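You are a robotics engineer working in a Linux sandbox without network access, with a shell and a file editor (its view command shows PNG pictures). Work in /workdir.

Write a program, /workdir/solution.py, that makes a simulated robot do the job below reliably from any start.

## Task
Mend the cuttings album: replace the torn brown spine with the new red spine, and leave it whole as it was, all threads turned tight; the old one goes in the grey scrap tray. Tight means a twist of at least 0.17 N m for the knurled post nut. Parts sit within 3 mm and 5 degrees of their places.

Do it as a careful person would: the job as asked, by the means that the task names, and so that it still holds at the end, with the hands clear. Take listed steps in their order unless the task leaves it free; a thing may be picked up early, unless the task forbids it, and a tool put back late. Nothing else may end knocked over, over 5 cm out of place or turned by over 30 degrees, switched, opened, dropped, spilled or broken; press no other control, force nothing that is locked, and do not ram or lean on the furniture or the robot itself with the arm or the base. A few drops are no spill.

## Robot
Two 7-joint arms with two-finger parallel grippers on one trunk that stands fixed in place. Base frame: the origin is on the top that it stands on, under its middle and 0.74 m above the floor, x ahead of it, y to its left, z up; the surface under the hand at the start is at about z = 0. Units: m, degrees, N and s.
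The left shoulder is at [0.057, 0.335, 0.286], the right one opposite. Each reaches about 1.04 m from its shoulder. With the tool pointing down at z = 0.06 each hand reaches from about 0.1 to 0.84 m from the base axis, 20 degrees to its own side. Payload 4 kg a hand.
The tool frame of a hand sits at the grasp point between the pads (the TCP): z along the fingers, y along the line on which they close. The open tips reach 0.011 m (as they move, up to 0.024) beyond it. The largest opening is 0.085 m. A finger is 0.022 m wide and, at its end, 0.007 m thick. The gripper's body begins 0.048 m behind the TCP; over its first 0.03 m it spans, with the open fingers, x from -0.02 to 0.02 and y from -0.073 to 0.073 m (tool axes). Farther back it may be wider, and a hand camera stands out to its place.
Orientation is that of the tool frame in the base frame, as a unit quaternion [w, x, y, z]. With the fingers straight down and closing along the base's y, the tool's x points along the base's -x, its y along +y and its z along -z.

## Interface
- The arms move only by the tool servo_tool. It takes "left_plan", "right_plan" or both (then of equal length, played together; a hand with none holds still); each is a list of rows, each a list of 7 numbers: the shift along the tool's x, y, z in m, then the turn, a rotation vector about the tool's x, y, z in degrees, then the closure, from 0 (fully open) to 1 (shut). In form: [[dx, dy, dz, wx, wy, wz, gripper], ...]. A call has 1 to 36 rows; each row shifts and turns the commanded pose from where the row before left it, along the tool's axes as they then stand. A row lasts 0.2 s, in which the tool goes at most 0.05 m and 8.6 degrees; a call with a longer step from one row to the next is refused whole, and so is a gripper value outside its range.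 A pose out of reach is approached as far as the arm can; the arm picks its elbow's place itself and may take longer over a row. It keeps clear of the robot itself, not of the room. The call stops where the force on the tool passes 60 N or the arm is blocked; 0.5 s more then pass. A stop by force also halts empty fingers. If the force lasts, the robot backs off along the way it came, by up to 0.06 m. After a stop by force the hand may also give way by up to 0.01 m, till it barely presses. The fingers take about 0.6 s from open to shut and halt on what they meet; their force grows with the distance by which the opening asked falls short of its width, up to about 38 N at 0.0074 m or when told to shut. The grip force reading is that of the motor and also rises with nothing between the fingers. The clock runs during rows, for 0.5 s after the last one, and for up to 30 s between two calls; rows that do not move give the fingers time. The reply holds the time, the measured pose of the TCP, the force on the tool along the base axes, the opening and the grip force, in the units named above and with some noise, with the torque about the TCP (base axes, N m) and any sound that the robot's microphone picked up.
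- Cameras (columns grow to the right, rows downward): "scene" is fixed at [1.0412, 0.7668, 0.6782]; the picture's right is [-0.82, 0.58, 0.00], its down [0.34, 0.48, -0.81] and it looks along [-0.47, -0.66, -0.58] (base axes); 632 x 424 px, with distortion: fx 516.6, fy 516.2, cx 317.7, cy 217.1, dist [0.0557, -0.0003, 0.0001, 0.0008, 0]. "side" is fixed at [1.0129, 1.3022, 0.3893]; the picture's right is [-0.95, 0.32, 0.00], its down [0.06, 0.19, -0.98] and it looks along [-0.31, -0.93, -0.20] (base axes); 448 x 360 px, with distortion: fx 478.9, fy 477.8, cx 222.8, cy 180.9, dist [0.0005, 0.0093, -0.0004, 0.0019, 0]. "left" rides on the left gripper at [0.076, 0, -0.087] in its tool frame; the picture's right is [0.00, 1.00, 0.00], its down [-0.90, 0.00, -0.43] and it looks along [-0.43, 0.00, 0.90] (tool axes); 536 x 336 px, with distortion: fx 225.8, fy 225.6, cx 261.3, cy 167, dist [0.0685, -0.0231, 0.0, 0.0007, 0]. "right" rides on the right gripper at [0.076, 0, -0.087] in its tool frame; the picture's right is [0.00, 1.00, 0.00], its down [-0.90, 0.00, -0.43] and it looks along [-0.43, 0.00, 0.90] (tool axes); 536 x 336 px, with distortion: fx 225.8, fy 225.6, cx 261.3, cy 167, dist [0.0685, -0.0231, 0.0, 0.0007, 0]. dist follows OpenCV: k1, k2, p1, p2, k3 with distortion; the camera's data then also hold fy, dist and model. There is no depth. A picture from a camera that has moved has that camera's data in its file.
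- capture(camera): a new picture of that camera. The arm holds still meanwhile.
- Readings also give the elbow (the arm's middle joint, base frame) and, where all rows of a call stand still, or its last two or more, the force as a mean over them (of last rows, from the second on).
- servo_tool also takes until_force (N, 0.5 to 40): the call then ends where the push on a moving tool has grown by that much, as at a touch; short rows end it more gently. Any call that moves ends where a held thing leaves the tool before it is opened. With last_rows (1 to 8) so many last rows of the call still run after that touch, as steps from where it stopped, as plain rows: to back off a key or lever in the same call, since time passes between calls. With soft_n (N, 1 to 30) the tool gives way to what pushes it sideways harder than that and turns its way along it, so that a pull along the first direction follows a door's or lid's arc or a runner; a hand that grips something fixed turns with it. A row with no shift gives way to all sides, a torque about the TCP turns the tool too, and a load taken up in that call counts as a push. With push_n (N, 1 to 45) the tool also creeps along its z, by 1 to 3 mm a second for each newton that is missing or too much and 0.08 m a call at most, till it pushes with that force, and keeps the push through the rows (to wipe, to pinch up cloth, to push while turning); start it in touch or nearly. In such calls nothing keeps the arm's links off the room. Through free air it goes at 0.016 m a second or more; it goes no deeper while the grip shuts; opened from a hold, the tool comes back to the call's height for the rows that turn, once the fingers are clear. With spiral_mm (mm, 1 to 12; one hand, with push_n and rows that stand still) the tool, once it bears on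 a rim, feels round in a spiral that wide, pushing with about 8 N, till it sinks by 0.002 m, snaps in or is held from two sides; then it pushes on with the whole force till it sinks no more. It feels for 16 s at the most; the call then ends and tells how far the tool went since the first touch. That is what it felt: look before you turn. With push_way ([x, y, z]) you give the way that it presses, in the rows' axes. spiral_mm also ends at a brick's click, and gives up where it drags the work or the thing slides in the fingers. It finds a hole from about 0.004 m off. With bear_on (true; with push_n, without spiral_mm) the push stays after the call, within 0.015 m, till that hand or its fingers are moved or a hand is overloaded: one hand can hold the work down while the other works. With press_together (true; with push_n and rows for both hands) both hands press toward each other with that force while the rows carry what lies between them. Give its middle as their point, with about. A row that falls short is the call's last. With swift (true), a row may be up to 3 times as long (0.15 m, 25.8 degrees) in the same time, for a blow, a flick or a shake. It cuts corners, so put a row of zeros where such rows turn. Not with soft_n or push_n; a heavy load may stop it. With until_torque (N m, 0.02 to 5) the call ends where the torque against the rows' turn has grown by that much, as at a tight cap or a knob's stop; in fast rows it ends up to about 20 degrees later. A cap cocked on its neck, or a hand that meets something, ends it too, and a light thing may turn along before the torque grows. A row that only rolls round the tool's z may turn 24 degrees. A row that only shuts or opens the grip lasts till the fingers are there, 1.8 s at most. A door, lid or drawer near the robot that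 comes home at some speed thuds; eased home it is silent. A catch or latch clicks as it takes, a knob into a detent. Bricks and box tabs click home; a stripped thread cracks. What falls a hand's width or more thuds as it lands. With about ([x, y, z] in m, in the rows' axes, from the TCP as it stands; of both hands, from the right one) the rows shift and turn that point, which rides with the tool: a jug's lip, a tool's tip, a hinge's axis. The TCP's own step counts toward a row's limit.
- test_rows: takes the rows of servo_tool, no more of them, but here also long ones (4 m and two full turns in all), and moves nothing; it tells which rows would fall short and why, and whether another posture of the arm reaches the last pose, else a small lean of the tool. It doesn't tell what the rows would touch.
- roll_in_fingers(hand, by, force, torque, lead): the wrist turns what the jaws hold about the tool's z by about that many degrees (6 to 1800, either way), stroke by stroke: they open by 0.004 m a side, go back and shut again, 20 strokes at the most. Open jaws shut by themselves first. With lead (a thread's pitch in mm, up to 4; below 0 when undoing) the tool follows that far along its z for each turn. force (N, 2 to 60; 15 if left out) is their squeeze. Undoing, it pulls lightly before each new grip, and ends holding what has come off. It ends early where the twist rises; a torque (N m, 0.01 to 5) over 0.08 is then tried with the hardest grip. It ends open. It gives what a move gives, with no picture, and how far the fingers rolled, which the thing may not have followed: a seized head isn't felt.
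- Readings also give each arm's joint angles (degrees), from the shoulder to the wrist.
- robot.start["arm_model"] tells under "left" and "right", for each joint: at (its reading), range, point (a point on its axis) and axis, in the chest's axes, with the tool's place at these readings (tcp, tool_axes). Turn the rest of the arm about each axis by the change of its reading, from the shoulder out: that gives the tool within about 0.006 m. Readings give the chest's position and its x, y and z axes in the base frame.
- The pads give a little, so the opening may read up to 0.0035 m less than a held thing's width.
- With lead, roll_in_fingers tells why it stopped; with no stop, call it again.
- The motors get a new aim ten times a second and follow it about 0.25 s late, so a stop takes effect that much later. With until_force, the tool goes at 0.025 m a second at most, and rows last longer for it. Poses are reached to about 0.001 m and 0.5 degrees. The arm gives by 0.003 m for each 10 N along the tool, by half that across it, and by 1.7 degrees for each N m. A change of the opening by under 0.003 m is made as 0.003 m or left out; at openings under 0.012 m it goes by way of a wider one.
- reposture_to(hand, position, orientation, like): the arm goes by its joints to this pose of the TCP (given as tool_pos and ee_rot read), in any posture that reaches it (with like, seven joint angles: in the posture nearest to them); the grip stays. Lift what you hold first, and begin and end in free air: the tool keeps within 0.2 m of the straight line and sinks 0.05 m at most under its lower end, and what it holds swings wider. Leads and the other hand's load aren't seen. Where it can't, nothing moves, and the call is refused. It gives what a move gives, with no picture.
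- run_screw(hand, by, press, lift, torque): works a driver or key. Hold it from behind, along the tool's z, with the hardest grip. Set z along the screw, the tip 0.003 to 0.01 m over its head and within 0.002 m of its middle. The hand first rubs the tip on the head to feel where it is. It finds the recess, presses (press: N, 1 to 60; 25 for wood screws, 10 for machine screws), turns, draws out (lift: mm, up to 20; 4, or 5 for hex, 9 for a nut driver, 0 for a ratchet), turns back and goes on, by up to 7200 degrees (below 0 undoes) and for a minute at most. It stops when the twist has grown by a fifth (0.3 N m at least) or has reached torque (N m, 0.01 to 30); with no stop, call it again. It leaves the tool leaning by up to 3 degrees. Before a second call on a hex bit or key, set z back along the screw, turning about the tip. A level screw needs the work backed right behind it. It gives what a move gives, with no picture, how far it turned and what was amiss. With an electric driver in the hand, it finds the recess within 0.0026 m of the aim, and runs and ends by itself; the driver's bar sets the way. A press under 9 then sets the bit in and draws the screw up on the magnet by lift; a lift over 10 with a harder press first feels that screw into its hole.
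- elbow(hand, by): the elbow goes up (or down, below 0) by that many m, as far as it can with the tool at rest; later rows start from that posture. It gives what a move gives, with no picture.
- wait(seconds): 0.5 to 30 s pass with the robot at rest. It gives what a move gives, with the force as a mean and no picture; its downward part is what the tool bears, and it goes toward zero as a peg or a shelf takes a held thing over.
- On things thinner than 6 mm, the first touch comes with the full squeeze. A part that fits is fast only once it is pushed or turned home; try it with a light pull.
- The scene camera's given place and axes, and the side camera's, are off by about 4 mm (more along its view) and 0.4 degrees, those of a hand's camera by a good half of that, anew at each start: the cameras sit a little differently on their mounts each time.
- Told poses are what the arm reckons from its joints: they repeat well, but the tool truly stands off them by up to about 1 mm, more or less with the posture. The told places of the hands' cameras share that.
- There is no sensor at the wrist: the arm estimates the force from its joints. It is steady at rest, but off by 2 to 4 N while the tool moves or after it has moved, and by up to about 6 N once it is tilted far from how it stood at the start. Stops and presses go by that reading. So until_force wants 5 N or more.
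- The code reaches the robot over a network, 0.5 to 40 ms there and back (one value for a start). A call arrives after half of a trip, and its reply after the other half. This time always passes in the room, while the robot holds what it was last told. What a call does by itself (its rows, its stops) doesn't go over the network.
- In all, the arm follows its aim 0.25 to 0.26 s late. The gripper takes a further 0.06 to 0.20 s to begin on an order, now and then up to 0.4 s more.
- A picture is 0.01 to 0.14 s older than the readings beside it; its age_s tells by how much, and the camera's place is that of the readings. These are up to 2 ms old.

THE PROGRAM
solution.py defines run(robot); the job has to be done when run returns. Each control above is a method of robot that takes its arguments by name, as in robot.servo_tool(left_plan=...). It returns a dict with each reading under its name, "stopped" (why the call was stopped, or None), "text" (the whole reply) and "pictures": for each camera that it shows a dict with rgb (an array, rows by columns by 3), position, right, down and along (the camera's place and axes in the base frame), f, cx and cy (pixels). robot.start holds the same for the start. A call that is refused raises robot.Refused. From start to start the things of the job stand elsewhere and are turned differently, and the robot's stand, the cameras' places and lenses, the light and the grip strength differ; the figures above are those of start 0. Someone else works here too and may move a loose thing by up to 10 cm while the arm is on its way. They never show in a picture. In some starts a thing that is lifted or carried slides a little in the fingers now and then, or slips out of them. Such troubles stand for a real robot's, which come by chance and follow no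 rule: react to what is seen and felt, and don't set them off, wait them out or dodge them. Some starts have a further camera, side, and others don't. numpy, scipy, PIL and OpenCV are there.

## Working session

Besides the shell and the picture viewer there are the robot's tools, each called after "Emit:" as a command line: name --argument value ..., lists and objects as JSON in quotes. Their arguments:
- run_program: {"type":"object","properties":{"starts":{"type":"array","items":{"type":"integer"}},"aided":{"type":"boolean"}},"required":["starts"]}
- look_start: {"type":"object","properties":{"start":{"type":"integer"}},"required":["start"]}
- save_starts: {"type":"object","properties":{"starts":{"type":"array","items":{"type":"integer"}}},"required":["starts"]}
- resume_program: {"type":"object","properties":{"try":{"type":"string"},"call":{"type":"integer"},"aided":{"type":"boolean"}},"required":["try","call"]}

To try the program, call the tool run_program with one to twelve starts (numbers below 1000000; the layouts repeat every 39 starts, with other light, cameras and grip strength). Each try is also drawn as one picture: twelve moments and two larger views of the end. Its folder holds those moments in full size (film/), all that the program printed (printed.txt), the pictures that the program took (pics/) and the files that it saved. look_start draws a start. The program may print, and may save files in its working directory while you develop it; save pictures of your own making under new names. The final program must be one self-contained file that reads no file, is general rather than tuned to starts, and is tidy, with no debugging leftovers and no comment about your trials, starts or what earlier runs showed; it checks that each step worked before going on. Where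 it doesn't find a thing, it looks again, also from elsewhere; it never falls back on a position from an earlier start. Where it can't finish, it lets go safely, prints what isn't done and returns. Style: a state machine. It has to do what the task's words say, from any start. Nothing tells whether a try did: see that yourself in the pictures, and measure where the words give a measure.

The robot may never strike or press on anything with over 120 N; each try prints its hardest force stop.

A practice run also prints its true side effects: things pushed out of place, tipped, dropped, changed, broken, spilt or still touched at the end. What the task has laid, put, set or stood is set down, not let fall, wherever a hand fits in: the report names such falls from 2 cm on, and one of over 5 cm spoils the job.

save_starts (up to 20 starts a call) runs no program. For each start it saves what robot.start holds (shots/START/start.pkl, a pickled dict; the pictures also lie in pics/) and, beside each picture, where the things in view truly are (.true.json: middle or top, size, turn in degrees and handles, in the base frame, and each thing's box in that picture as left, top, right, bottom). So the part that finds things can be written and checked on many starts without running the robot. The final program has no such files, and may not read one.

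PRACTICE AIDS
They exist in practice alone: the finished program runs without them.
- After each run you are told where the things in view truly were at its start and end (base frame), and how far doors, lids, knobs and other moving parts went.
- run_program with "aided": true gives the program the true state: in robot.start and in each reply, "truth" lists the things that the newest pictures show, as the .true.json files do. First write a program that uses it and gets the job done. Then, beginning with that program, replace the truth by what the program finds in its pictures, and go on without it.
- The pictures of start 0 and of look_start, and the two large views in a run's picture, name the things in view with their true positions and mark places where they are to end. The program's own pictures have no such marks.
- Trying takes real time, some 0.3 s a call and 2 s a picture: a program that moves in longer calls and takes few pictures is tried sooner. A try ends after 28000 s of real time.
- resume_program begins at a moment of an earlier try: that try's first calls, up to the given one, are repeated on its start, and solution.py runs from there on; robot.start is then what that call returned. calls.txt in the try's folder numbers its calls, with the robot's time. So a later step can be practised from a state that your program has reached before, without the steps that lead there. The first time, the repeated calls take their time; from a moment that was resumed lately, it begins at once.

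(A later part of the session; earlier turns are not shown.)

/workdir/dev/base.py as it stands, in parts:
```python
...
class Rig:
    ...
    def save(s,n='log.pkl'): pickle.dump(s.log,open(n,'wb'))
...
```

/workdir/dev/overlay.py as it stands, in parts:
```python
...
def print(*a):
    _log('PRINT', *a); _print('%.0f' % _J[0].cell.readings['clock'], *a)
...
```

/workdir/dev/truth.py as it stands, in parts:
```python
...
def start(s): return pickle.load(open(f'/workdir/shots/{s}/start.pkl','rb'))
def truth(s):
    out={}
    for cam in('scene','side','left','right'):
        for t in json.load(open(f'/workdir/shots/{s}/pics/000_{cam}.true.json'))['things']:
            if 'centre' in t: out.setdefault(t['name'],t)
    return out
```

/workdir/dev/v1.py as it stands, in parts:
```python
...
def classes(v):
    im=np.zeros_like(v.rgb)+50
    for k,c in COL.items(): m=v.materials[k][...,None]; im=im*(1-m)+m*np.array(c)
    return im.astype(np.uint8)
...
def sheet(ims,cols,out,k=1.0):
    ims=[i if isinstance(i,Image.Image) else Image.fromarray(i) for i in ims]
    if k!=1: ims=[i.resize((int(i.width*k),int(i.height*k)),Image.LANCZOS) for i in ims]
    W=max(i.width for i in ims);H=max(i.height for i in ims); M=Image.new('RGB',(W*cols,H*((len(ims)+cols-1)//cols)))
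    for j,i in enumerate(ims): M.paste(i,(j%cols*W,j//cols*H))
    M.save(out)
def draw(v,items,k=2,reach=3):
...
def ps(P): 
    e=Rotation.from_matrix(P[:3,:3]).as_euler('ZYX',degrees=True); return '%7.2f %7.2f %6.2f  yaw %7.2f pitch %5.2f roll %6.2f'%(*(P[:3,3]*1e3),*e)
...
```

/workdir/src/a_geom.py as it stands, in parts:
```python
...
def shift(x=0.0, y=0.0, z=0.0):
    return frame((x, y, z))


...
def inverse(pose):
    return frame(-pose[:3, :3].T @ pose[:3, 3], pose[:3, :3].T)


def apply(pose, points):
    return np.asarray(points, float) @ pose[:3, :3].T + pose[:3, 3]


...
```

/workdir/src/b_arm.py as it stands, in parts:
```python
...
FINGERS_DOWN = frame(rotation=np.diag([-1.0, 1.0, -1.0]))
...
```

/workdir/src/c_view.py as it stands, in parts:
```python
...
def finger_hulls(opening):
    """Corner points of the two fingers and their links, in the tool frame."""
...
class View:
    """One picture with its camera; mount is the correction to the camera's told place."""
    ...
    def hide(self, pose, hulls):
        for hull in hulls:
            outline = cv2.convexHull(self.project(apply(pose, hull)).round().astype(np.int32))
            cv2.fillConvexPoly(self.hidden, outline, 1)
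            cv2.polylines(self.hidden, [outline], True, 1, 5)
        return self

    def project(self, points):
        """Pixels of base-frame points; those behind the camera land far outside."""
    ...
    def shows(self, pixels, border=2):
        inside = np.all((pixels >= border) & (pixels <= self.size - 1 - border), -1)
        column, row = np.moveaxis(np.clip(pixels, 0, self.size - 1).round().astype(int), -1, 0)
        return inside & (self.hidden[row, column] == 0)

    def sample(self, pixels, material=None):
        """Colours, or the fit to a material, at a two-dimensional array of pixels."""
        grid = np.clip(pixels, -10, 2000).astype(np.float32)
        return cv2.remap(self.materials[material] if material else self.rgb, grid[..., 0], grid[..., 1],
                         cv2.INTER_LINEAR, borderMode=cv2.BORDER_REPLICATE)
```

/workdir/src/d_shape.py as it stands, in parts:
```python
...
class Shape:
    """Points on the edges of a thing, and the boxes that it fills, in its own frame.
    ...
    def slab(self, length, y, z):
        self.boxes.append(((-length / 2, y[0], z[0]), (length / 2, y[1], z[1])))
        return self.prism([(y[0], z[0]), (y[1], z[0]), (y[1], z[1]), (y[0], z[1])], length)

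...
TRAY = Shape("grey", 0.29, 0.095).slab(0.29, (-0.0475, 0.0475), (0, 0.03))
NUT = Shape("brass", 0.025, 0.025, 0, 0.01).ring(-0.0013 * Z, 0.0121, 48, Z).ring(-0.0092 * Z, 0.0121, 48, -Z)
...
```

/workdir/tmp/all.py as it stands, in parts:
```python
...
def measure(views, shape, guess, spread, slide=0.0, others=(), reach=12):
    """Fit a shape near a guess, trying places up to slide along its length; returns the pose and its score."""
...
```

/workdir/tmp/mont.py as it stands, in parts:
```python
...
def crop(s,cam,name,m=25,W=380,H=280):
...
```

View /workdir/runs/014_start4/film.png

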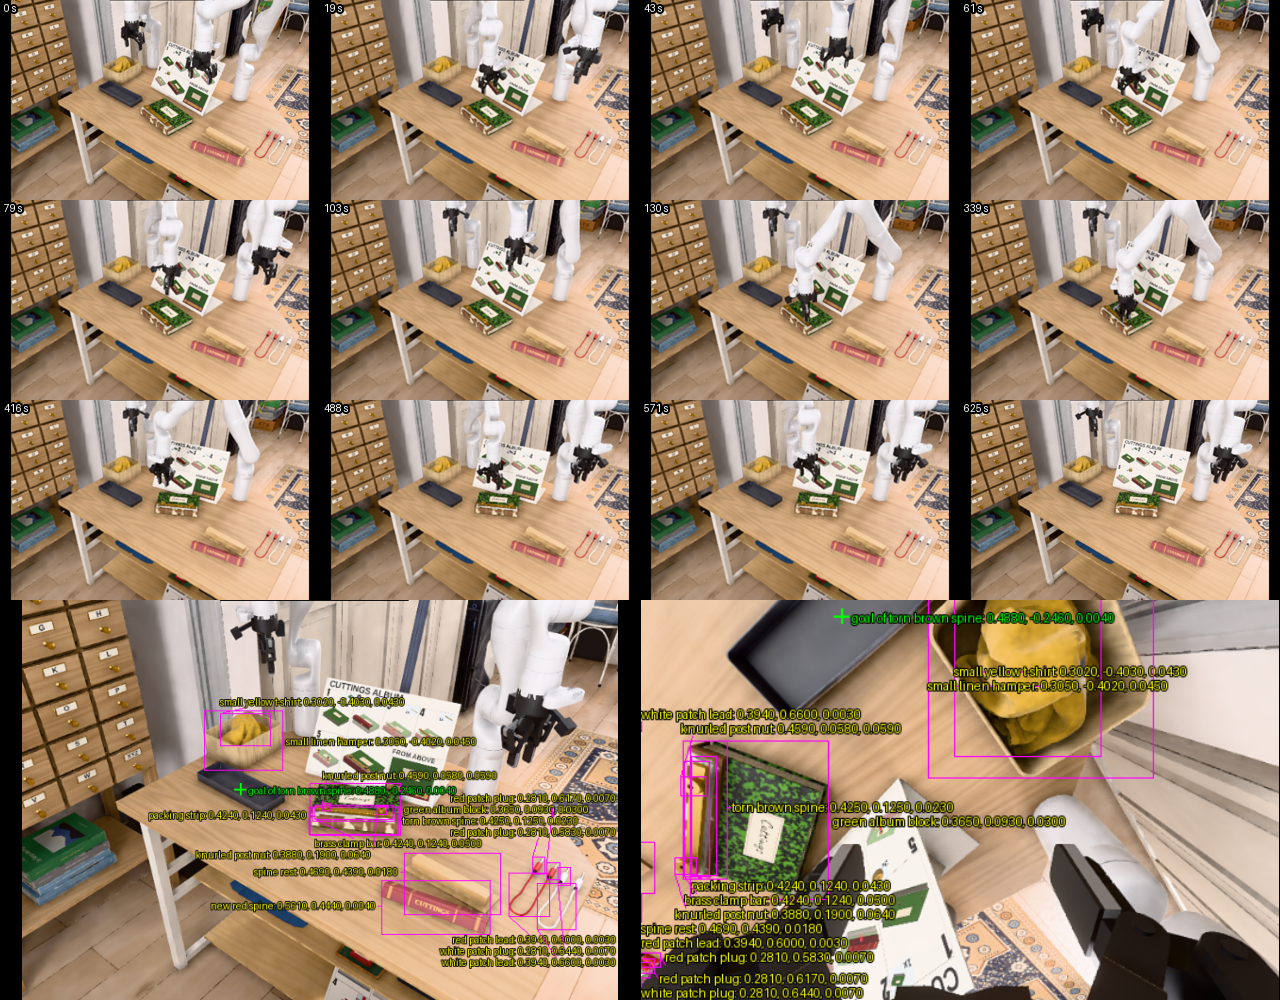

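```bash
cd /workdir; awk '$1>=114 && $1<=165' runs/014_start4/moves.txt | cut -c1-235 | sed 's/ \[.*\]$//' | cut -c1-200; python3 - <<'E'
exec(open('/workdir/dev/v1.py').read())
ims=[Image.open(f'/workdir/runs/014_start4/pics/{n}_left.png') for n in (128,165,176,183)]
sheet(ims,2,'/workdir/tmp/a.png',1.2)
E
```

```text
114 133.7 servo l n10 | 575.2 159.1 78.1 y135.0 p-0.4 r0.4 | e -0.3 0.5 1.0 y0.3 p-0.4 r-0.4 | J
115 212.2 roll_ l n0 | 575.6 159.5 80.6 y-4.5 p0.5 r-0.7 | e  | J
116 212.9 servo l n1 | 576.3 158.9 80.6 y-4.5 p-0.1 r-0.2 | e -0.6 -0.3 0.0 y-0.0 p-0.1 r0.2 | J [  44   52   47   85  -41   62 -163] el [0.31 0.11 0.54] F [-0.4, 3.0, 0.1] w37.2 ["left joints allow a
117 213.7 servo l n1 | 575.5 159.5 80.4 y-4.5 p0.4 r0.3 | e 0.3 0.3 0.2 y-0.0 p0.4 r-0.3 | J [  44   52   47   84  -40   62 -164] el [0.31 0.1  0.54] F [0.5, 1.2, -0.3] w37.2 ["left joints allow a tur
118 214.4 servo l n1 | 575.9 159.5 81.5 y-4.5 p-0.0 r-0.1 | e -0.1 0.3 -0.9 y-0.0 p-0.0 r0.1 | J [  44   52   47   85  -41   62 -163] el [0.31 0.11 0.54] F [0.4, 1.4, -1.2] w37.2 ["left joints allow a
119 215.1 servo l n1 | 575.7 159.7 80.2 y-4.5 p-0.0 r-0.1 | e 0.1 0.5 0.4 y-0.0 p-0.0 r0.1 | J [  44   52   47   85  -41   62 -163] el [0.31 0.11 0.54] F [0.7, 2.2, -0.5] w37.2 ["left joints allow a t
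120 284.2 roll_ l n0 | 575.5 159.4 83.1 y-4.8 p0.1 r0.5 | e  | J
121 284.9 servo l n1 | 575.7 159.5 82.9 y-4.8 p-0.2 r0.1 | e 0.1 0.3 0.2 y0.0 p-0.2 r-0.1 | J [  43   51   46   85  -39   61 -164] el [0.31 0.11 0.55] F [0.1, 1.4, 0.3] w36.3 ["left joints allow a tur
122 285.6 servo l n1 | 575.7 158.9 83.2 y-4.8 p0.3 r-0.2 | e 0.0 -0.3 -0.1 y0.0 p0.3 r0.2 | J [  43   51   45   84  -39   62 -164] el [0.31 0.11 0.55] F [0.2, 1.7, -0.4] w36.3 ["left joints allow a tu
123 286.4 servo l n1 | 576.0 159.0 83.3 y-4.8 p-0.2 r0.1 | e -0.3 -0.2 -0.2 y0.0 p-0.2 r-0.1 | J [  43   51   46   85  -39   61 -164] el [0.31 0.11 0.55] F [1.1, 1.0, 1.1] w36.3 ["left joints allow a 
124 287.1 servo l n1 | 575.5 159.8 83.3 y-4.8 p-0.1 r0.1 | e 0.3 0.6 -0.2 y0.0 p-0.1 r-0.1 | J [  43   51   46   85  -39   61 -164] el [0.31 0.11 0.55] F [1.2, 1.4, 0.9] w36.3 ["left joints allow a tu
125 321.5 roll_ l n0 | 576.4 160.2 89.7 y-4.7 p0.2 r-0.7 | e  | J [  42   50   45   84  -39   62 -164] el [0.31 0.12 0.55] F [-0.4, 2.4, -0.9] w23.9 ['fingers rolled: -360.0', 'strokes: 3', 'stopped: 
126 322.2 servo l n1 | 576.3 160.2 89.5 y-4.7 p0.2 r-0.6 | e 0.1 -0.0 0.2 y-0.0 p0.0 r-0.1 | J [  42   50   45   84  -39   62 -164] el [0.31 0.12 0.55] F [-0.2, 2.5, -1.0] w23.9 ["left joints allow a 
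127 323.5 servo l n4 | 576.2 160.0 89.7 y-31.1 p0.2 r-0.6 | e -0.0 -0.2 0.1 y-0.2 p-0.0 r0.1 | J [  39   48   38   84  -33   60 -142] el [0.31 0.14 0.56] F [0.2, 1.6, 0.1] w23.9 ["left joints allow a 
128 324.9 servo l n4 | 576.8 160.4 90.6 y-57.9 p0.2 r-0.8 | e -0.1 0.5 -0.5 y0.0 p0.0 r0.2 | J [  36   47   32   83  -28   59 -119] el [0.32 0.15 0.57] F [0.6, 0.8, -1.8] w23.9 ["left joints allow a t
129 326.3 elbow l n0 | 576.9 160.2 90.6 y-57.8 p0.1 r-0.8 | e  | J
130 328.0 servo l n6 | 576.7 160.8 90.3 y-101.6 p0.2 r-0.6 | e 0.6 -0.2 0.2 y-0.0 p0.1 r-0.1 | J [ 19  44   2  82  -1  54 -96] el [0.34 0.24 0.59] F [0.9, -0.4, -0.7] w23.9 ["left joints allow a turn 
131 329.7 servo l n6 | 576.5 159.7 90.2 y-145.8 p0.3 r-0.7 | e -0.4 0.3 0.3 y0.3 p0.3 r0.1 | J
132 331.2 servo l n5 | 577.0 159.7 91.0 y178.1 p-0.0 r-0.5 | e 0.4 0.4 -0.6 y-0.1 p-0.0 r-0.0 | J [  7  46 -20  82  18  55 -30] el [0.36 0.3  0.58] F [0.3, 2.0, -1.2] w23.9 ["left joints allow a turn 
133 332.8 servo l n5 | 577.0 160.5 90.6 y141.6 p0.0 r-0.3 | e 0.1 -0.6 -0.3 y-0.1 p-0.0 r-0.1 | J [  2  48 -28  82  25  56   2] el [0.37 0.32 0.57] F [0.5, 1.1, -0.1] w23.9 ["left joints allow a turn 
134 334.2 elbow l n0 | 576.7 160.7 90.5 y141.7 p0.0 r-0.3 | e  | J
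135 335.7 servo l n5 | 576.2 160.7 89.5 y104.7 p-0.2 r-0.4 | e -0.6 0.1 0.8 y0.2 p-0.2 r0.1 | J [  7  46 -19  83  18  54  44] el [0.36 0.3  0.58] F [1.5, 3.2, -3.4] w23.9 ["left joints allow a turn ab
136 337.2 servo l n5 | 576.3 160.7 89.4 y68.4 p0.1 r-0.2 | e -0.5 0.3 0.8 y-0.0 p0.1 r-0.0 | J
137 338.7 elbow l n0 | 576.4 160.6 89.4 y68.2 p0.1 r-0.2 | e  | J
138 340.2 servo l n5 | 576.3 159.0 89.2 y32.2 p0.1 r-0.1 | e 0.6 -0.9 1.0 y-0.3 p0.1 r-0.0 | J [  7  46 -20  82  17  55 117] el [0.36 0.3  0.58] F [1.7, 2.8, -8.7] w23.9 ["left joints allow a turn abo
139 341.7 servo l n5 | 576.2 160.1 89.9 y-4.8 p0.2 r-0.1 | e 0.0 0.0 0.2 y0.1 p0.2 r0.1 | J
141 343.1 servo l n4 | 576.0 160.0 90.8 y21.8 p0.1 r-0.1 | e 0.2 -0.0 -0.7 y0.1 p-0.1 r-0.0 | J [  6  46 -22  82  19  55 126] el [0.36 0.3  0.58] F [-2.1, 0.1, -10.4] w23.9 ["left joints allow a turn 
142 344.2 elbow l n0 | 576.1 159.9 90.9 y21.7 p0.1 r-0.1 | e  | J
143 345.9 servo l n6 | 542.5 173.0 92.4 y64.5 p-0.1 r-0.3 | e -0.7 -0.1 -1.8 y-0.3 p-0.2 r0.3 | J
144 347.4 servo l n5 | 513.7 182.5 91.1 y99.7 p0.1 r-0.2 | e 0.4 0.2 -0.7 y0.1 p0.1 r0.2 | J
145 348.9 servo l n5 | 485.5 193.5 90.5 y135.6 p-0.3 r0.1 | e -0.1 -0.1 -0.4 y-0.4 p-0.3 r-0.1 | J [ 30  35  18 104 -15  44  40] el [0.27 0.21 0.63] F [0.9, 3.7, -8.7] w23.9 ["left joints allow a turn
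146 349.7 servo l n1 | 486.4 193.1 89.9 y135.1 p0.0 r0.1 | e 0.8 -0.5 0.2 y0.1 p0.0 r-0.1 | J [ 30  35  18 104 -15  43  41] el [0.27 0.22 0.63] F [1.0, 2.7, -8.2] w23.9 ["left joints allow a turn abou
147 350.4 servo l n1 | 485.3 193.4 89.9 y135.1 p0.0 r0.1 | e -0.1 0.1 0.2 y0.1 p0.0 r-0.1 | J [ 30  35  18 104 -15  43  41] el [0.27 0.22 0.63] F [0.9, 1.2, -7.4] w23.9 ["left joints allow a turn abou
148 351.1 servo l n1 | 484.9 193.5 90.0 y135.1 p0.0 r0.1 | e -0.5 0.3 0.1 y0.1 p0.0 r-0.1 | J [ 30  35  18 104 -15  43  41] el [0.27 0.22 0.63] F [0.3, 1.0, -8.9] w23.9 ["left joints allow a turn abou
149 351.8 servo l n1 | 485.0 193.5 90.1 y135.0 p0.0 r0.1 | e -0.4 0.2 0.0 y0.2 p0.0 r-0.1 | J
150 352.5 servo l n1 | 485.3 192.8 90.5 y135.5 p0.0 r-0.3 | e 0.3 0.5 -0.4 y-0.3 p0.0 r0.3 | J [ 30  35  18 104 -15  43  40] el [0.27 0.21 0.63] F [-0.7, 0.5, -9.1] w23.9 ["left joints allow a turn ab
152 354.2 servo l n4 | 387.4 190.3 90.3 y158.2 p0.3 r-0.2 | e -0.5 -0.4 0.2 y-0.1 p0.3 r0.2 | J [ 42  27  25 122 -20  34  19] el [0.21 0.2  0.66] F [0.4, 3.3, -10.0] w23.9 ["left joints allow a turn a
153 354.9 servo l n1 | 388.5 189.9 90.3 y158.1 p-0.0 r-0.2 | e 0.6 -0.5 -0.2 y0.0 p-0.0 r0.2 | J [ 42  27  25 122 -20  35  19] el [0.21 0.2  0.66] F [-0.1, 3.3, -8.0] w23.9 ["left joints allow a turn 
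154 355.6 servo l n1 | 388.3 189.7 90.0 y158.1 p-0.1 r0.0 | e 0.5 -0.2 0.1 y0.0 p-0.1 r-0.0 | J [ 42  27  25 121 -20  35  19] el [0.21 0.2  0.66] F [0.4, 3.0, -7.7] w23.9 ["left joints allow a turn ab
155 356.3 servo l n1 | 387.3 189.5 90.3 y158.1 p-0.2 r0.0 | e -0.3 0.4 -0.2 y0.0 p-0.2 r-0.0 | J [ 42  27  25 121 -20  35  19] el [0.21 0.2  0.66] F [0.5, 2.6, -9.9] w23.9 ["left joints allow a turn a
156 357.1 servo l n1 | 387.4 189.5 90.2 y158.1 p0.0 r0.1 | e -0.2 0.3 -0.1 y0.0 p0.0 r-0.1 | J [ 42  27  25 122 -20  35  19] el [0.21 0.2  0.66] F [-0.2, 3.4, -7.8] w23.9 ["left joints allow a turn ab
158 358.1 servo l n1 | 387.4 189.5 90.2 y158.1 p0.0 r0.1 | e -0.2 0.3 -0.1 y0.0 p0.0 r-0.1 | J [ 42  27  25 122 -20  35  19] el [0.21 0.2  0.66] F [-0.4, 3.2, -7.6] w23.9 ["left joints allow a turn ab
159 358.8 servo l n1 | 387.4 189.5 90.2 y158.0 p0.0 r0.2 | e -0.2 0.3 -0.1 y0.2 p0.0 r-0.2 | J [ 42  27  25 122 -20  35  19] el [0.21 0.2  0.66] F [-1.6, -0.5, -7.3] w23.9 ["left joints allow a turn a
160 359.5 servo l n1 | 388.6 189.4 90.2 y158.4 p0.2 r-0.2 | e 0.9 -0.0 -0.1 y-0.3 p0.2 r0.2 | J [ 42  27  25 122 -20  35  19] el [0.21 0.2  0.66] F [-0.7, 0.6, -7.5] w23.9 ["left joints allow a turn a
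161 360.2 servo l n1 | 388.5 189.5 90.2 y158.1 p0.2 r-0.2 | e 0.8 -0.1 -0.1 y0.0 p0.2 r0.2 | J [ 42  27  25 122 -20  35  19] el [0.21 0.2  0.66] F [0.7, -1.4, -7.5] w23.9 ["left joints allow a turn ab
163 361.6 servo l n36 | 387.7 189.9 90.2 y158.0 p-0.0 r-0.1 | e -0.6 -0.3 -76.1 y0.1 p-0.2 r-0.0 | J [ 42  27  25 122 -20  35  19] el [0.21 0.2  0.66] F [-0.3, -0.4, -8.8] w23.9 ["left joints allow a 
164 362.5 servo l n1 | 388.0 189.8 90.5 y158.0 p0.1 r-0.1 | e 0.3 -0.0 -0.3 y-0.0 p0.1 r0.0 | J [ 42  27  25 122 -20  35  19] el [0.21 0.2  0.66] F [-0.8, -0.6, -1.1] w35.9 ["left joints allow a turn 
165 363.9 servo l n4 | 387.8 190.0 140.0 y158.0 p0.1 r-0.1 | e -0.3 -0.1 0.5 y0.0 p0.0 r0.0 | J [ 45  21  28 118 -14  44  14] el [0.17 0.23 0.68] F [-1.6, 1.2, -2.2] w35.9 ["left joints allow a turn a
```

View /workdir/tmp/a.png

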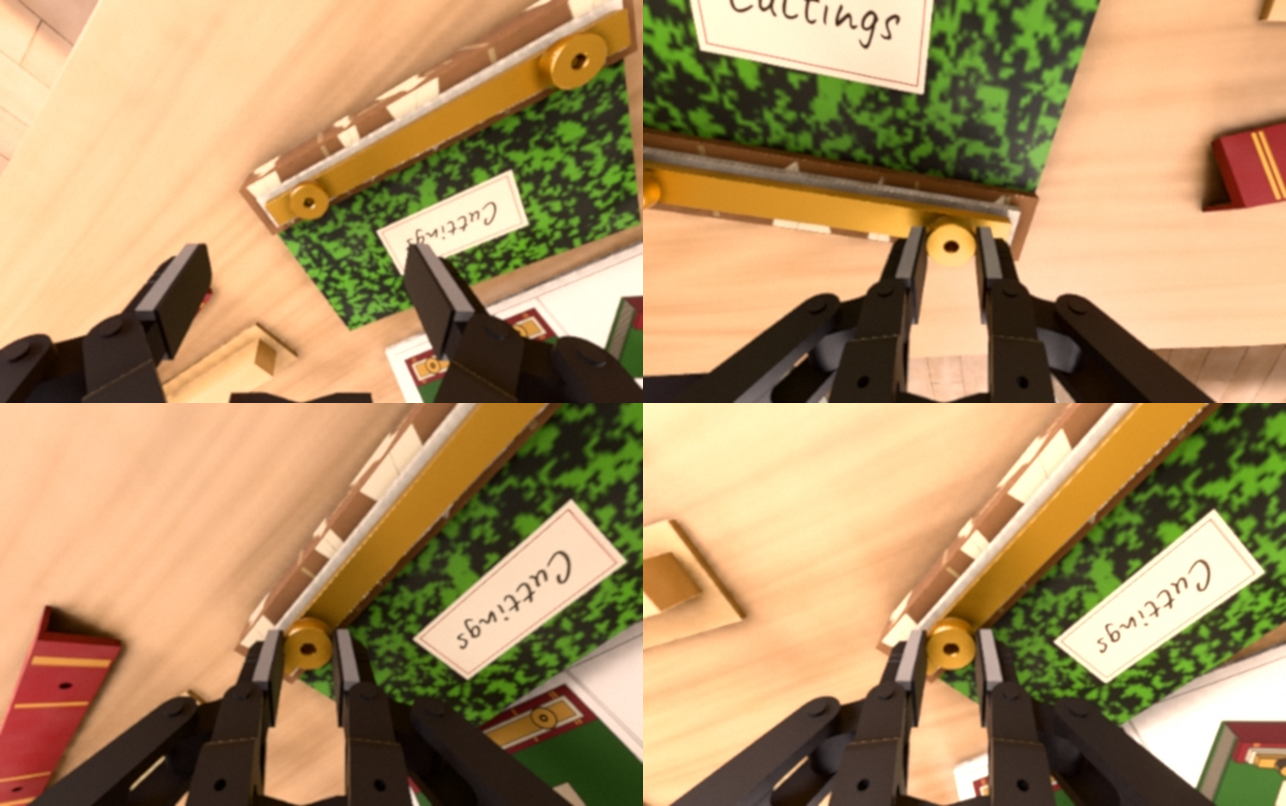

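```bash
cd /workdir; cat > dev/rr.py <<'E'
"""helpers to replay the recorded views and fits of a run"""
exec(open('/workdir/dev/v1.py').read())
import json,re
class Run:
    def __init__(s,name):
        s.dir=glob.glob(f'/workdir/runs/{name}*')[0]; s.rec=pickle.load(open(s.dir+'/rec.pkl','rb'))
        s.v={c:d for k,c,d in s.rec if k=='view'}
        s.files={}
        for side in('left','right'):
            fs=sorted(glob.glob(f'{s.dir}/pics/*_{side}.png'),key=lambda f:int(os.path.basename(f).split('_')[0]))[1:]
            cs=[c for c,d in s.v.items() if d['side']==side]
            s.files.update(zip(cs,fs))
    def view(s,c,mount=None):
        d=s.v[c]; T=d['told']
        p=dict(rgb=np.array(Image.open(s.files[c]).convert('RGB')),right=T[:3,0],down=T[:3,1],along=T[:3,2],position=T[:3,3],f=d['focal'][0],fy=d['focal'][1],cx=d['centre'][0]+.5,cy=d['centre'][1]+.5,dist=d['dist'])
        v=View(p,d['mount'] if mount is None else mount); v.tool=d['tool']; v.opening=d['opening']; v.n=c
        return v.hide(d['tool'],finger_hulls(d['opening']))
    def fit(s,i):
        f=dict(s.rec[i][2]); f['shape']=globals()[f['shape']]; f['others']=[(globals()[n],p) for n,p in f['others']]
        f['views']=[s.view(c,f['mount']) for c in f['views'] if c is not None]; return f
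    def show(s,i,k=2,pose=None):
        f=s.fit(i); return [draw(v,[(f['shape'],f['pose'] if pose is None else pose,f['others'])],k) for v in f['views']]
    def redo(s,i,**kw):
        f=s.fit(i); f.update(kw); return measure(f['views'],f['shape'],f['guess'],f['spread'],f['slide']*(f['shape'] is not NUT),f['others'],f['reach'])
E
python3 - <<'E'
exec(open('/workdir/dev/rr.py').read())
ims=[]
for name,i in(('014_start4',55),('014_start6',30),('014_start6',40)):
    R=Run(name); f=R.fit(i); v=f['views'][0]
    for dz in(-.009,-.006,-.003,0,.003):
        p,s=R.redo(i,guess=shift(z=dz)@f['guess']); print(name,dz,'%.2f'%s,ps(FINGERS_DOWN@inverse(v.tool)@p),'z %.1f'%(p[2,3]*1e3))
    ims.append(R.show(i,4)[0].crop((800,600,1350,1050)))
sheet(ims,3,'/workdir/tmp/a.png',0.8)
E
```

```text
014_start4 -0.009 0.69    0.36   -0.11 -21.34  yaw  -60.00 pitch  0.03 roll  -0.38 z 68.6
014_start4 -0.006 0.69   -0.08   -0.09 -20.69  yaw  -60.00 pitch  0.12 roll  -0.34 z 69.2
014_start4 -0.003 0.69   -0.52   -0.07 -20.04  yaw  -60.00 pitch  0.16 roll  -0.28 z 69.9
014_start4 0 0.32   -0.04    0.93 -12.35  yaw  -60.00 pitch  0.11 roll   0.26 z 77.5
014_start4 0.003 0.39    0.22   -0.47 -11.12  yaw  -60.00 pitch -0.07 roll   0.07 z 78.8
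014_start6 -0.009 0.95    1.10   -0.13 -18.46  yaw  -45.00 pitch -0.43 roll   0.45 z 72.7
014_start6 -0.006 0.96    0.45   -0.22 -17.57  yaw  -45.00 pitch -0.74 roll   0.51 z 73.6
014_start6 -0.003 0.95   -0.02   -0.30 -16.90  yaw  -45.00 pitch -0.98 roll   0.45 z 74.3
014_start6 0 0.95   -0.41   -0.30 -16.34  yaw  -45.00 pitch -1.00 roll   0.24 z 74.9
014_start6 0.003 0.95   -0.79   -0.32 -15.82  yaw  -45.00 pitch -0.88 roll   0.17 z 75.4
014_start6 -0.009 0.13   -1.71    0.93 -24.79  yaw  -30.00 pitch  0.11 roll  -0.03 z 65.9
014_start6 -0.006 0.87    0.70   -0.12 -16.81  yaw  -30.01 pitch -2.08 roll   0.63 z 73.9
014_start6 -0.003 0.86    0.12   -0.15 -16.03  yaw  -30.01 pitch -1.75 roll   0.31 z 74.7
014_start6 0 0.84   -0.41   -0.17 -15.32  yaw  -30.00 pitch -1.36 roll   0.01 z 75.4
014_start6 0.003 0.83   -0.99   -0.19 -14.54  yaw  -30.00 pitch -0.88 roll  -0.28 z 76.2
```

View /workdir/tmp/a.png

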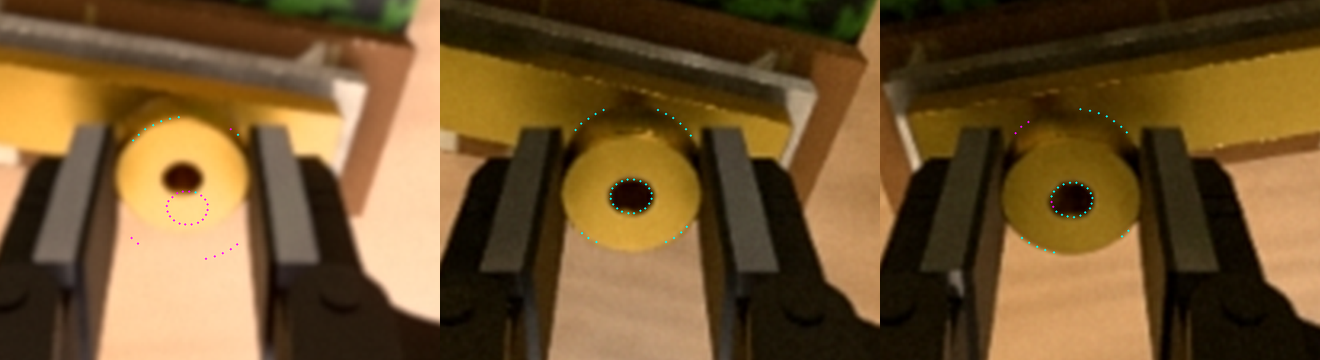

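```bash
cd /workdir; python3 - <<'E'
exec(open('/workdir/dev/rr.py').read())
R=Run('014_start4'); f=R.fit(23); ims=[]
for v in f['views'][:2]: ims+= [draw(v,[(f['shape'],f['pose'],f['others'])],1),classes(v)]
R=Run('014_start6')
for i in(69,80):
    f=R.fit(i)
    for v in f['views']: ims+= [draw(v,[(f['shape'],f['pose'],f['others'])],1),classes(v)]
sheet(ims,4,'/workdir/tmp/a.png',0.85)
E
```

```text
(no output)
```

View /workdir/tmp/a.png

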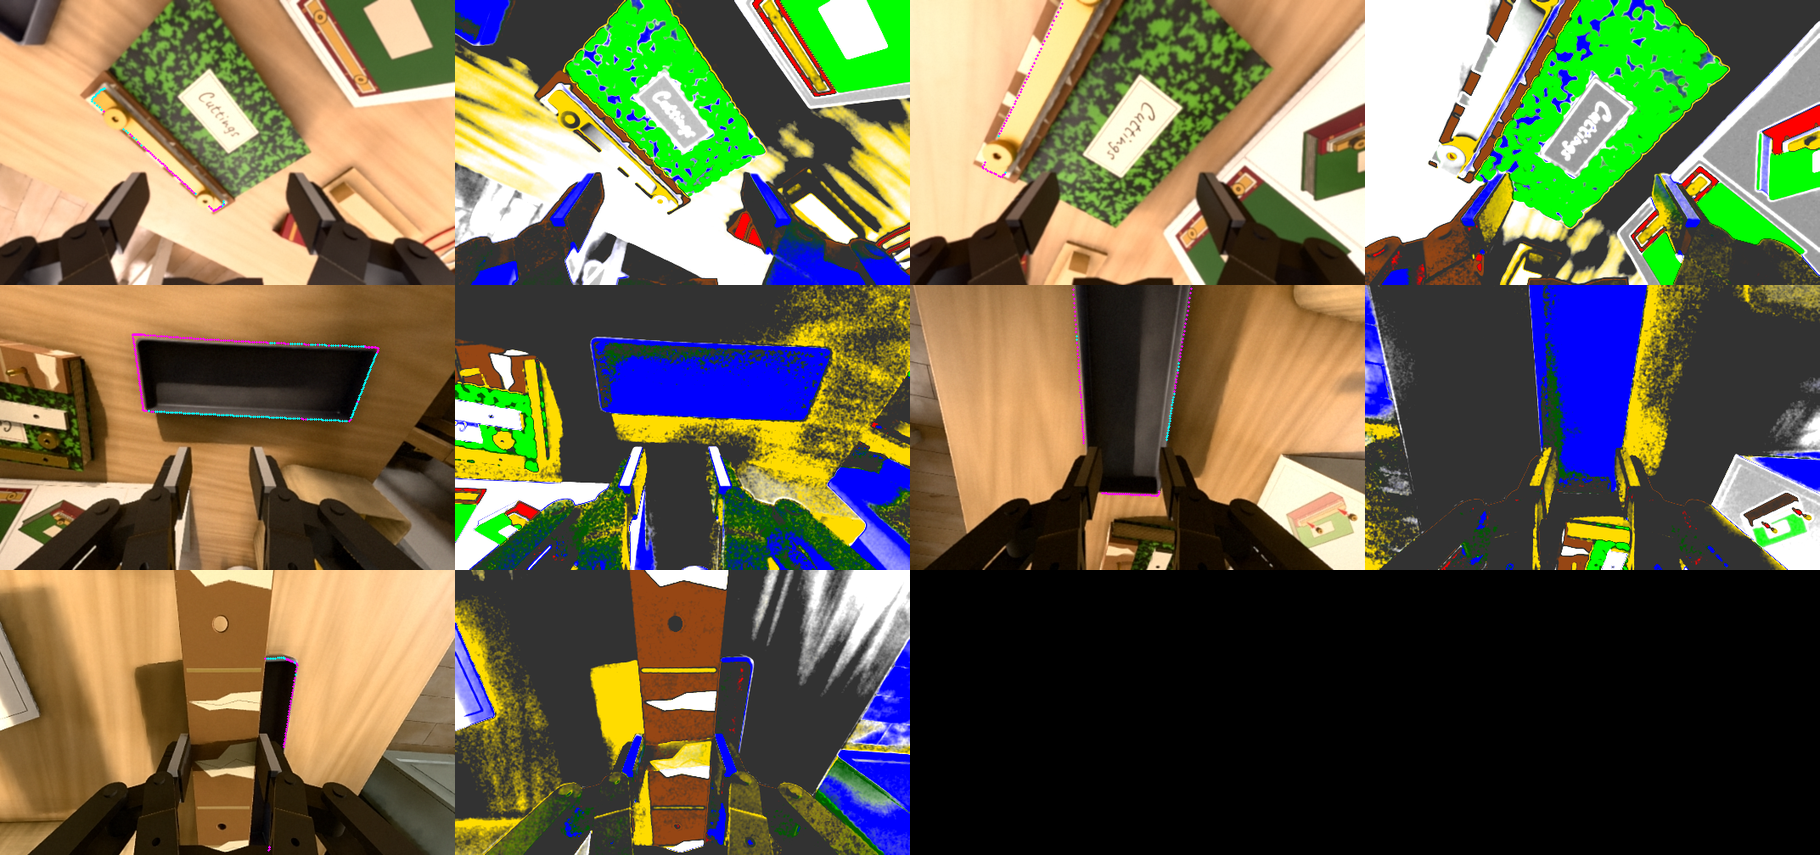

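```bash
cd /workdir; python3 - <<'E'
exec(open('/workdir/dev/rr.py').read())
out=[]
for s in range(39):
    S=pickle.load(open(f'shots/{s}/start.pkl','rb'))
    row=[]
    for c in('left','right','scene'):
        rgb=np.asarray(S['pictures'][c]['rgb'],np.float32)
        r,g,b=np.moveaxis(np.log(rgb+8),-1,0); warm=r-g; yel=g-b
        wood=(warm>0.03)&(warm<0.45)&(yel>0.1)&(yel<0.65)&(g>4.3)
        row.append('%s %3.0f%% %s'%(c[0],100*(rgb[...,0][wood]>=250).mean(),np.median(rgb[wood&(g>np.percentile(g[wood],40))],0).astype(int)))
    print(s,*row)
R=Run('014_start4'); f=R.fit(23)
A=f['pose']@shift(z=-.054)
for v in f['views']:
    for nm,p in(('bar',[[x,0,.054] for x in(-.05,0,.05)]),('nut',[[.075,.008,.064],[-.075,.008,.064]]),('label',[[.04,.066,.032]]),('table',[[0,-.08,0],[.2,.05,0],[-.2,.05,0]])):
        px=v.project(apply(A,p)); print(nm,v.sample(px[None])[0][v.shows(px)].astype(int).tolist(),end=' ')
    print()
E
```

```text
0 l   0% [191 145  97] r   0% [163 131  94] s   0% [160 122  89]
1 l   0% [193 163 120] r   1% [197 163 122] s   1% [201 169 128]
2 l   0% [174 151 117] r   0% [182 160 124] s   0% [158 137 109]
3 l   0% [179 148 117] r   0% [209 173 134] s   0% [175 147 115]
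4 l  73% [255 224 171] r   0% [210 173 140] s   0% [200 163 127]
5 l  27% [247 206 154] r   4% [228 194 147] s   0% [212 180 138]
6 l   4% [214 157  98] r  47% [254 208 135] s   2% [184 146  99]
7 l   0% [220 171 120] r   0% [200 165 124] s   1% [197 164 123]
8 l   0% [176 137  98] r   0% [180 145 107] s   0% [151 125  89]
9 l   0% [178 146 104] r   5% [191 158 114] s   2% [183 145 111]
10 l   0% [186 155 114] r   0% [164 130  95] s   0% [169 137 101]
11 l   0% [181 143  91] r   6% [186 146 101] s   1% [168 141 101]
12 l   1% [188 146  98] r   0% [136 115  85] s   0% [149 130 103]
13 l  16% [217 163 110] r   0% [165 131  89] s   2% [148 119  89]
14 l   2% [224 184 147] r   0% [192 164 129] s   0% [180 151 121]
15 l   0% [204 158 108] r   2% [211 155 107] s   3% [199 149 102]
16 l   0% [198 156 111] r  14% [227 165 114] s   0% [158 128 100]
17 l   0% [168 131  90] r   0% [180 136  93] s   2% [175 129  89]
18 l  21% [242 189 136] r  39% [253 201 143] s  20% [240 188 132]
19 l   0% [213 173 127] r   1% [212 169 124] s   0% [188 149 107]
20 l   0% [194 158 114] r   0% [191 158 112] s   0% [169 141 102]
21 l  28% [247 205 161] r   7% [221 184 138] s   0% [201 169 129]
22 l   0% [178 152 126] r   0% [168 137 101] s   0% [158 132 108]
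23 l   0% [175 146 109] r   0% [165 139 100] s   0% [157 132 101]
24 l  14% [233 190 141] r   0% [215 175 125] s   1% [206 170 123]
25 l   1% [204 173 140] r   1% [187 148 110] s   0% [185 153 123]
26 l  20% [231 181 124] r   2% [207 160 106] s   3% [195 155 115]
27 l  21% [241 186 133] r   0% [207 166 121] s  19% [230 176 129]
28 l   0% [175 145 110] r   0% [184 155 113] s   0% [165 140 106]
29 l   0% [202 167 130] r   1% [208 178 143] s   1% [199 163 129]
30 l   0% [208 165 108] r   1% [170 143 101] s   0% [170 137  99]
31 l   1% [196 159 122] r   1% [197 160 120] s   0% [170 137 102]
32 l   0% [199 166 126] r   0% [218 181 137] s   0% [141 115  89]
33 l   0% [170 137 111] r   6% [201 153 109] s   0% [166 134  98]
34 l   0% [164 136 102] r   0% [165 138 104] s   0% [150 126  94]
35 l   9% [224 189 147] r   0% [193 168 135] s   0% [169 145 109]
36 l   0% [154 123  83] r   0% [158 134 102] s   2% [161 135 105]
37 l   0% [186 159 114] r   4% [203 156 101] s   0% [167 134  98]
38 l  10% [225 188 142] r   1% [204 169 123] s   0% [163 138 102]
bar [[255, 229, 142], [255, 239, 167], [254, 239, 172]] nut [[255, 238, 166], [255, 217, 112]] label [[255, 253, 223]] table [[254, 220, 168]] 
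bar [[253, 235, 150], [254, 240, 161], [253, 236, 155]] nut [[254, 235, 154]] label [[255, 254, 222]] table [[255, 230, 179]] 
bar [[230, 157, 47], [255, 212, 93], [254, 229, 133]] nut [[255, 233, 137], [214, 144, 41]] label [[255, 254, 224]] table [[255, 227, 168], [213, 155, 107]] 
bar [[241, 165, 52], [255, 222, 110]] nut [[253, 239, 151], [216, 141, 34]] label [[255, 254, 234]] table [[255, 213, 155], [230, 169, 117]] 
```

```bash
cd /workdir; python3 - <<'E'
exec(open('/workdir/dev/rr.py').read())
R=Run('014_start6'); f=R.fit(69); f2=R.fit(89); V=f['views']+f2['views']
res=[]
for L in(.284,.286,.288,.29):
  for W in(.090,.092,.094,.095):
    for H in(.026,.028,.03):
      for lo in (0,.008):
        S=Shape("grey", L,W).slab(L,(-W/2,W/2),(lo,H))
        p,s=measure(V,S,f['pose'],[.004,.004,0,0,0,2],0,(),6); res.append((round(s,2),L,W,H,lo,ps(p)))
for r in sorted(res,reverse=True)[:8]: print(r)
t=truth(6); print([ (k,v) for k,v in t.items() if 'tray' in k])
print({tuple(np.round(v['size'],3)) for s in range(39) for k,v in truth(s).items() if 'tray' in k})
draw(V[0],[(TRAY,f['pose'],[])],4).crop((560,160,1900,720)).save('tmp/a.png')
E
```

```text
(np.float64(0.82), 0.284, 0.092, 0.03, 0.008, ' 537.73 -221.20   0.00  yaw   99.59 pitch  0.00 roll   0.00')
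(np.float64(0.81), 0.284, 0.092, 0.03, 0, ' 537.72 -221.18   0.00  yaw   99.54 pitch  0.00 roll   0.00')
(np.float64(0.8), 0.288, 0.092, 0.03, 0.008, ' 538.01 -222.91   0.00  yaw   99.57 pitch  0.00 roll   0.00')
(np.float64(0.8), 0.286, 0.094, 0.028, 0, ' 537.64 -221.11   0.00  yaw   99.24 pitch  0.00 roll   0.00')
(np.float64(0.79), 0.29, 0.092, 0.028, 0.008, ' 537.52 -223.18   0.00  yaw   99.69 pitch  0.00 roll   0.00')
(np.float64(0.79), 0.288, 0.092, 0.03, 0, ' 538.00 -222.90   0.00  yaw   99.51 pitch  0.00 roll   0.00')
(np.float64(0.79), 0.288, 0.09, 0.03, 0, ' 537.13 -223.05   0.00  yaw   99.53 pitch  0.00 roll   0.00')
(np.float64(0.79), 0.286, 0.094, 0.028, 0.008, ' 537.61 -221.12   0.00  yaw   99.27 pitch  0.00 roll   0.00')
[('grey scrap tray', {'name': 'grey scrap tray', 'centre': [0.538, -0.222, 0.015], 'size': [0.29, 0.095, 0.03], 'yaw': 99.0, 'tilt': 0, 'foot_top_z': [0.0, 0.03], 'box': [163, 244, 289, 349]})]
{(np.float64(0.29), np.float64(0.095), np.float64(0.03))}
```

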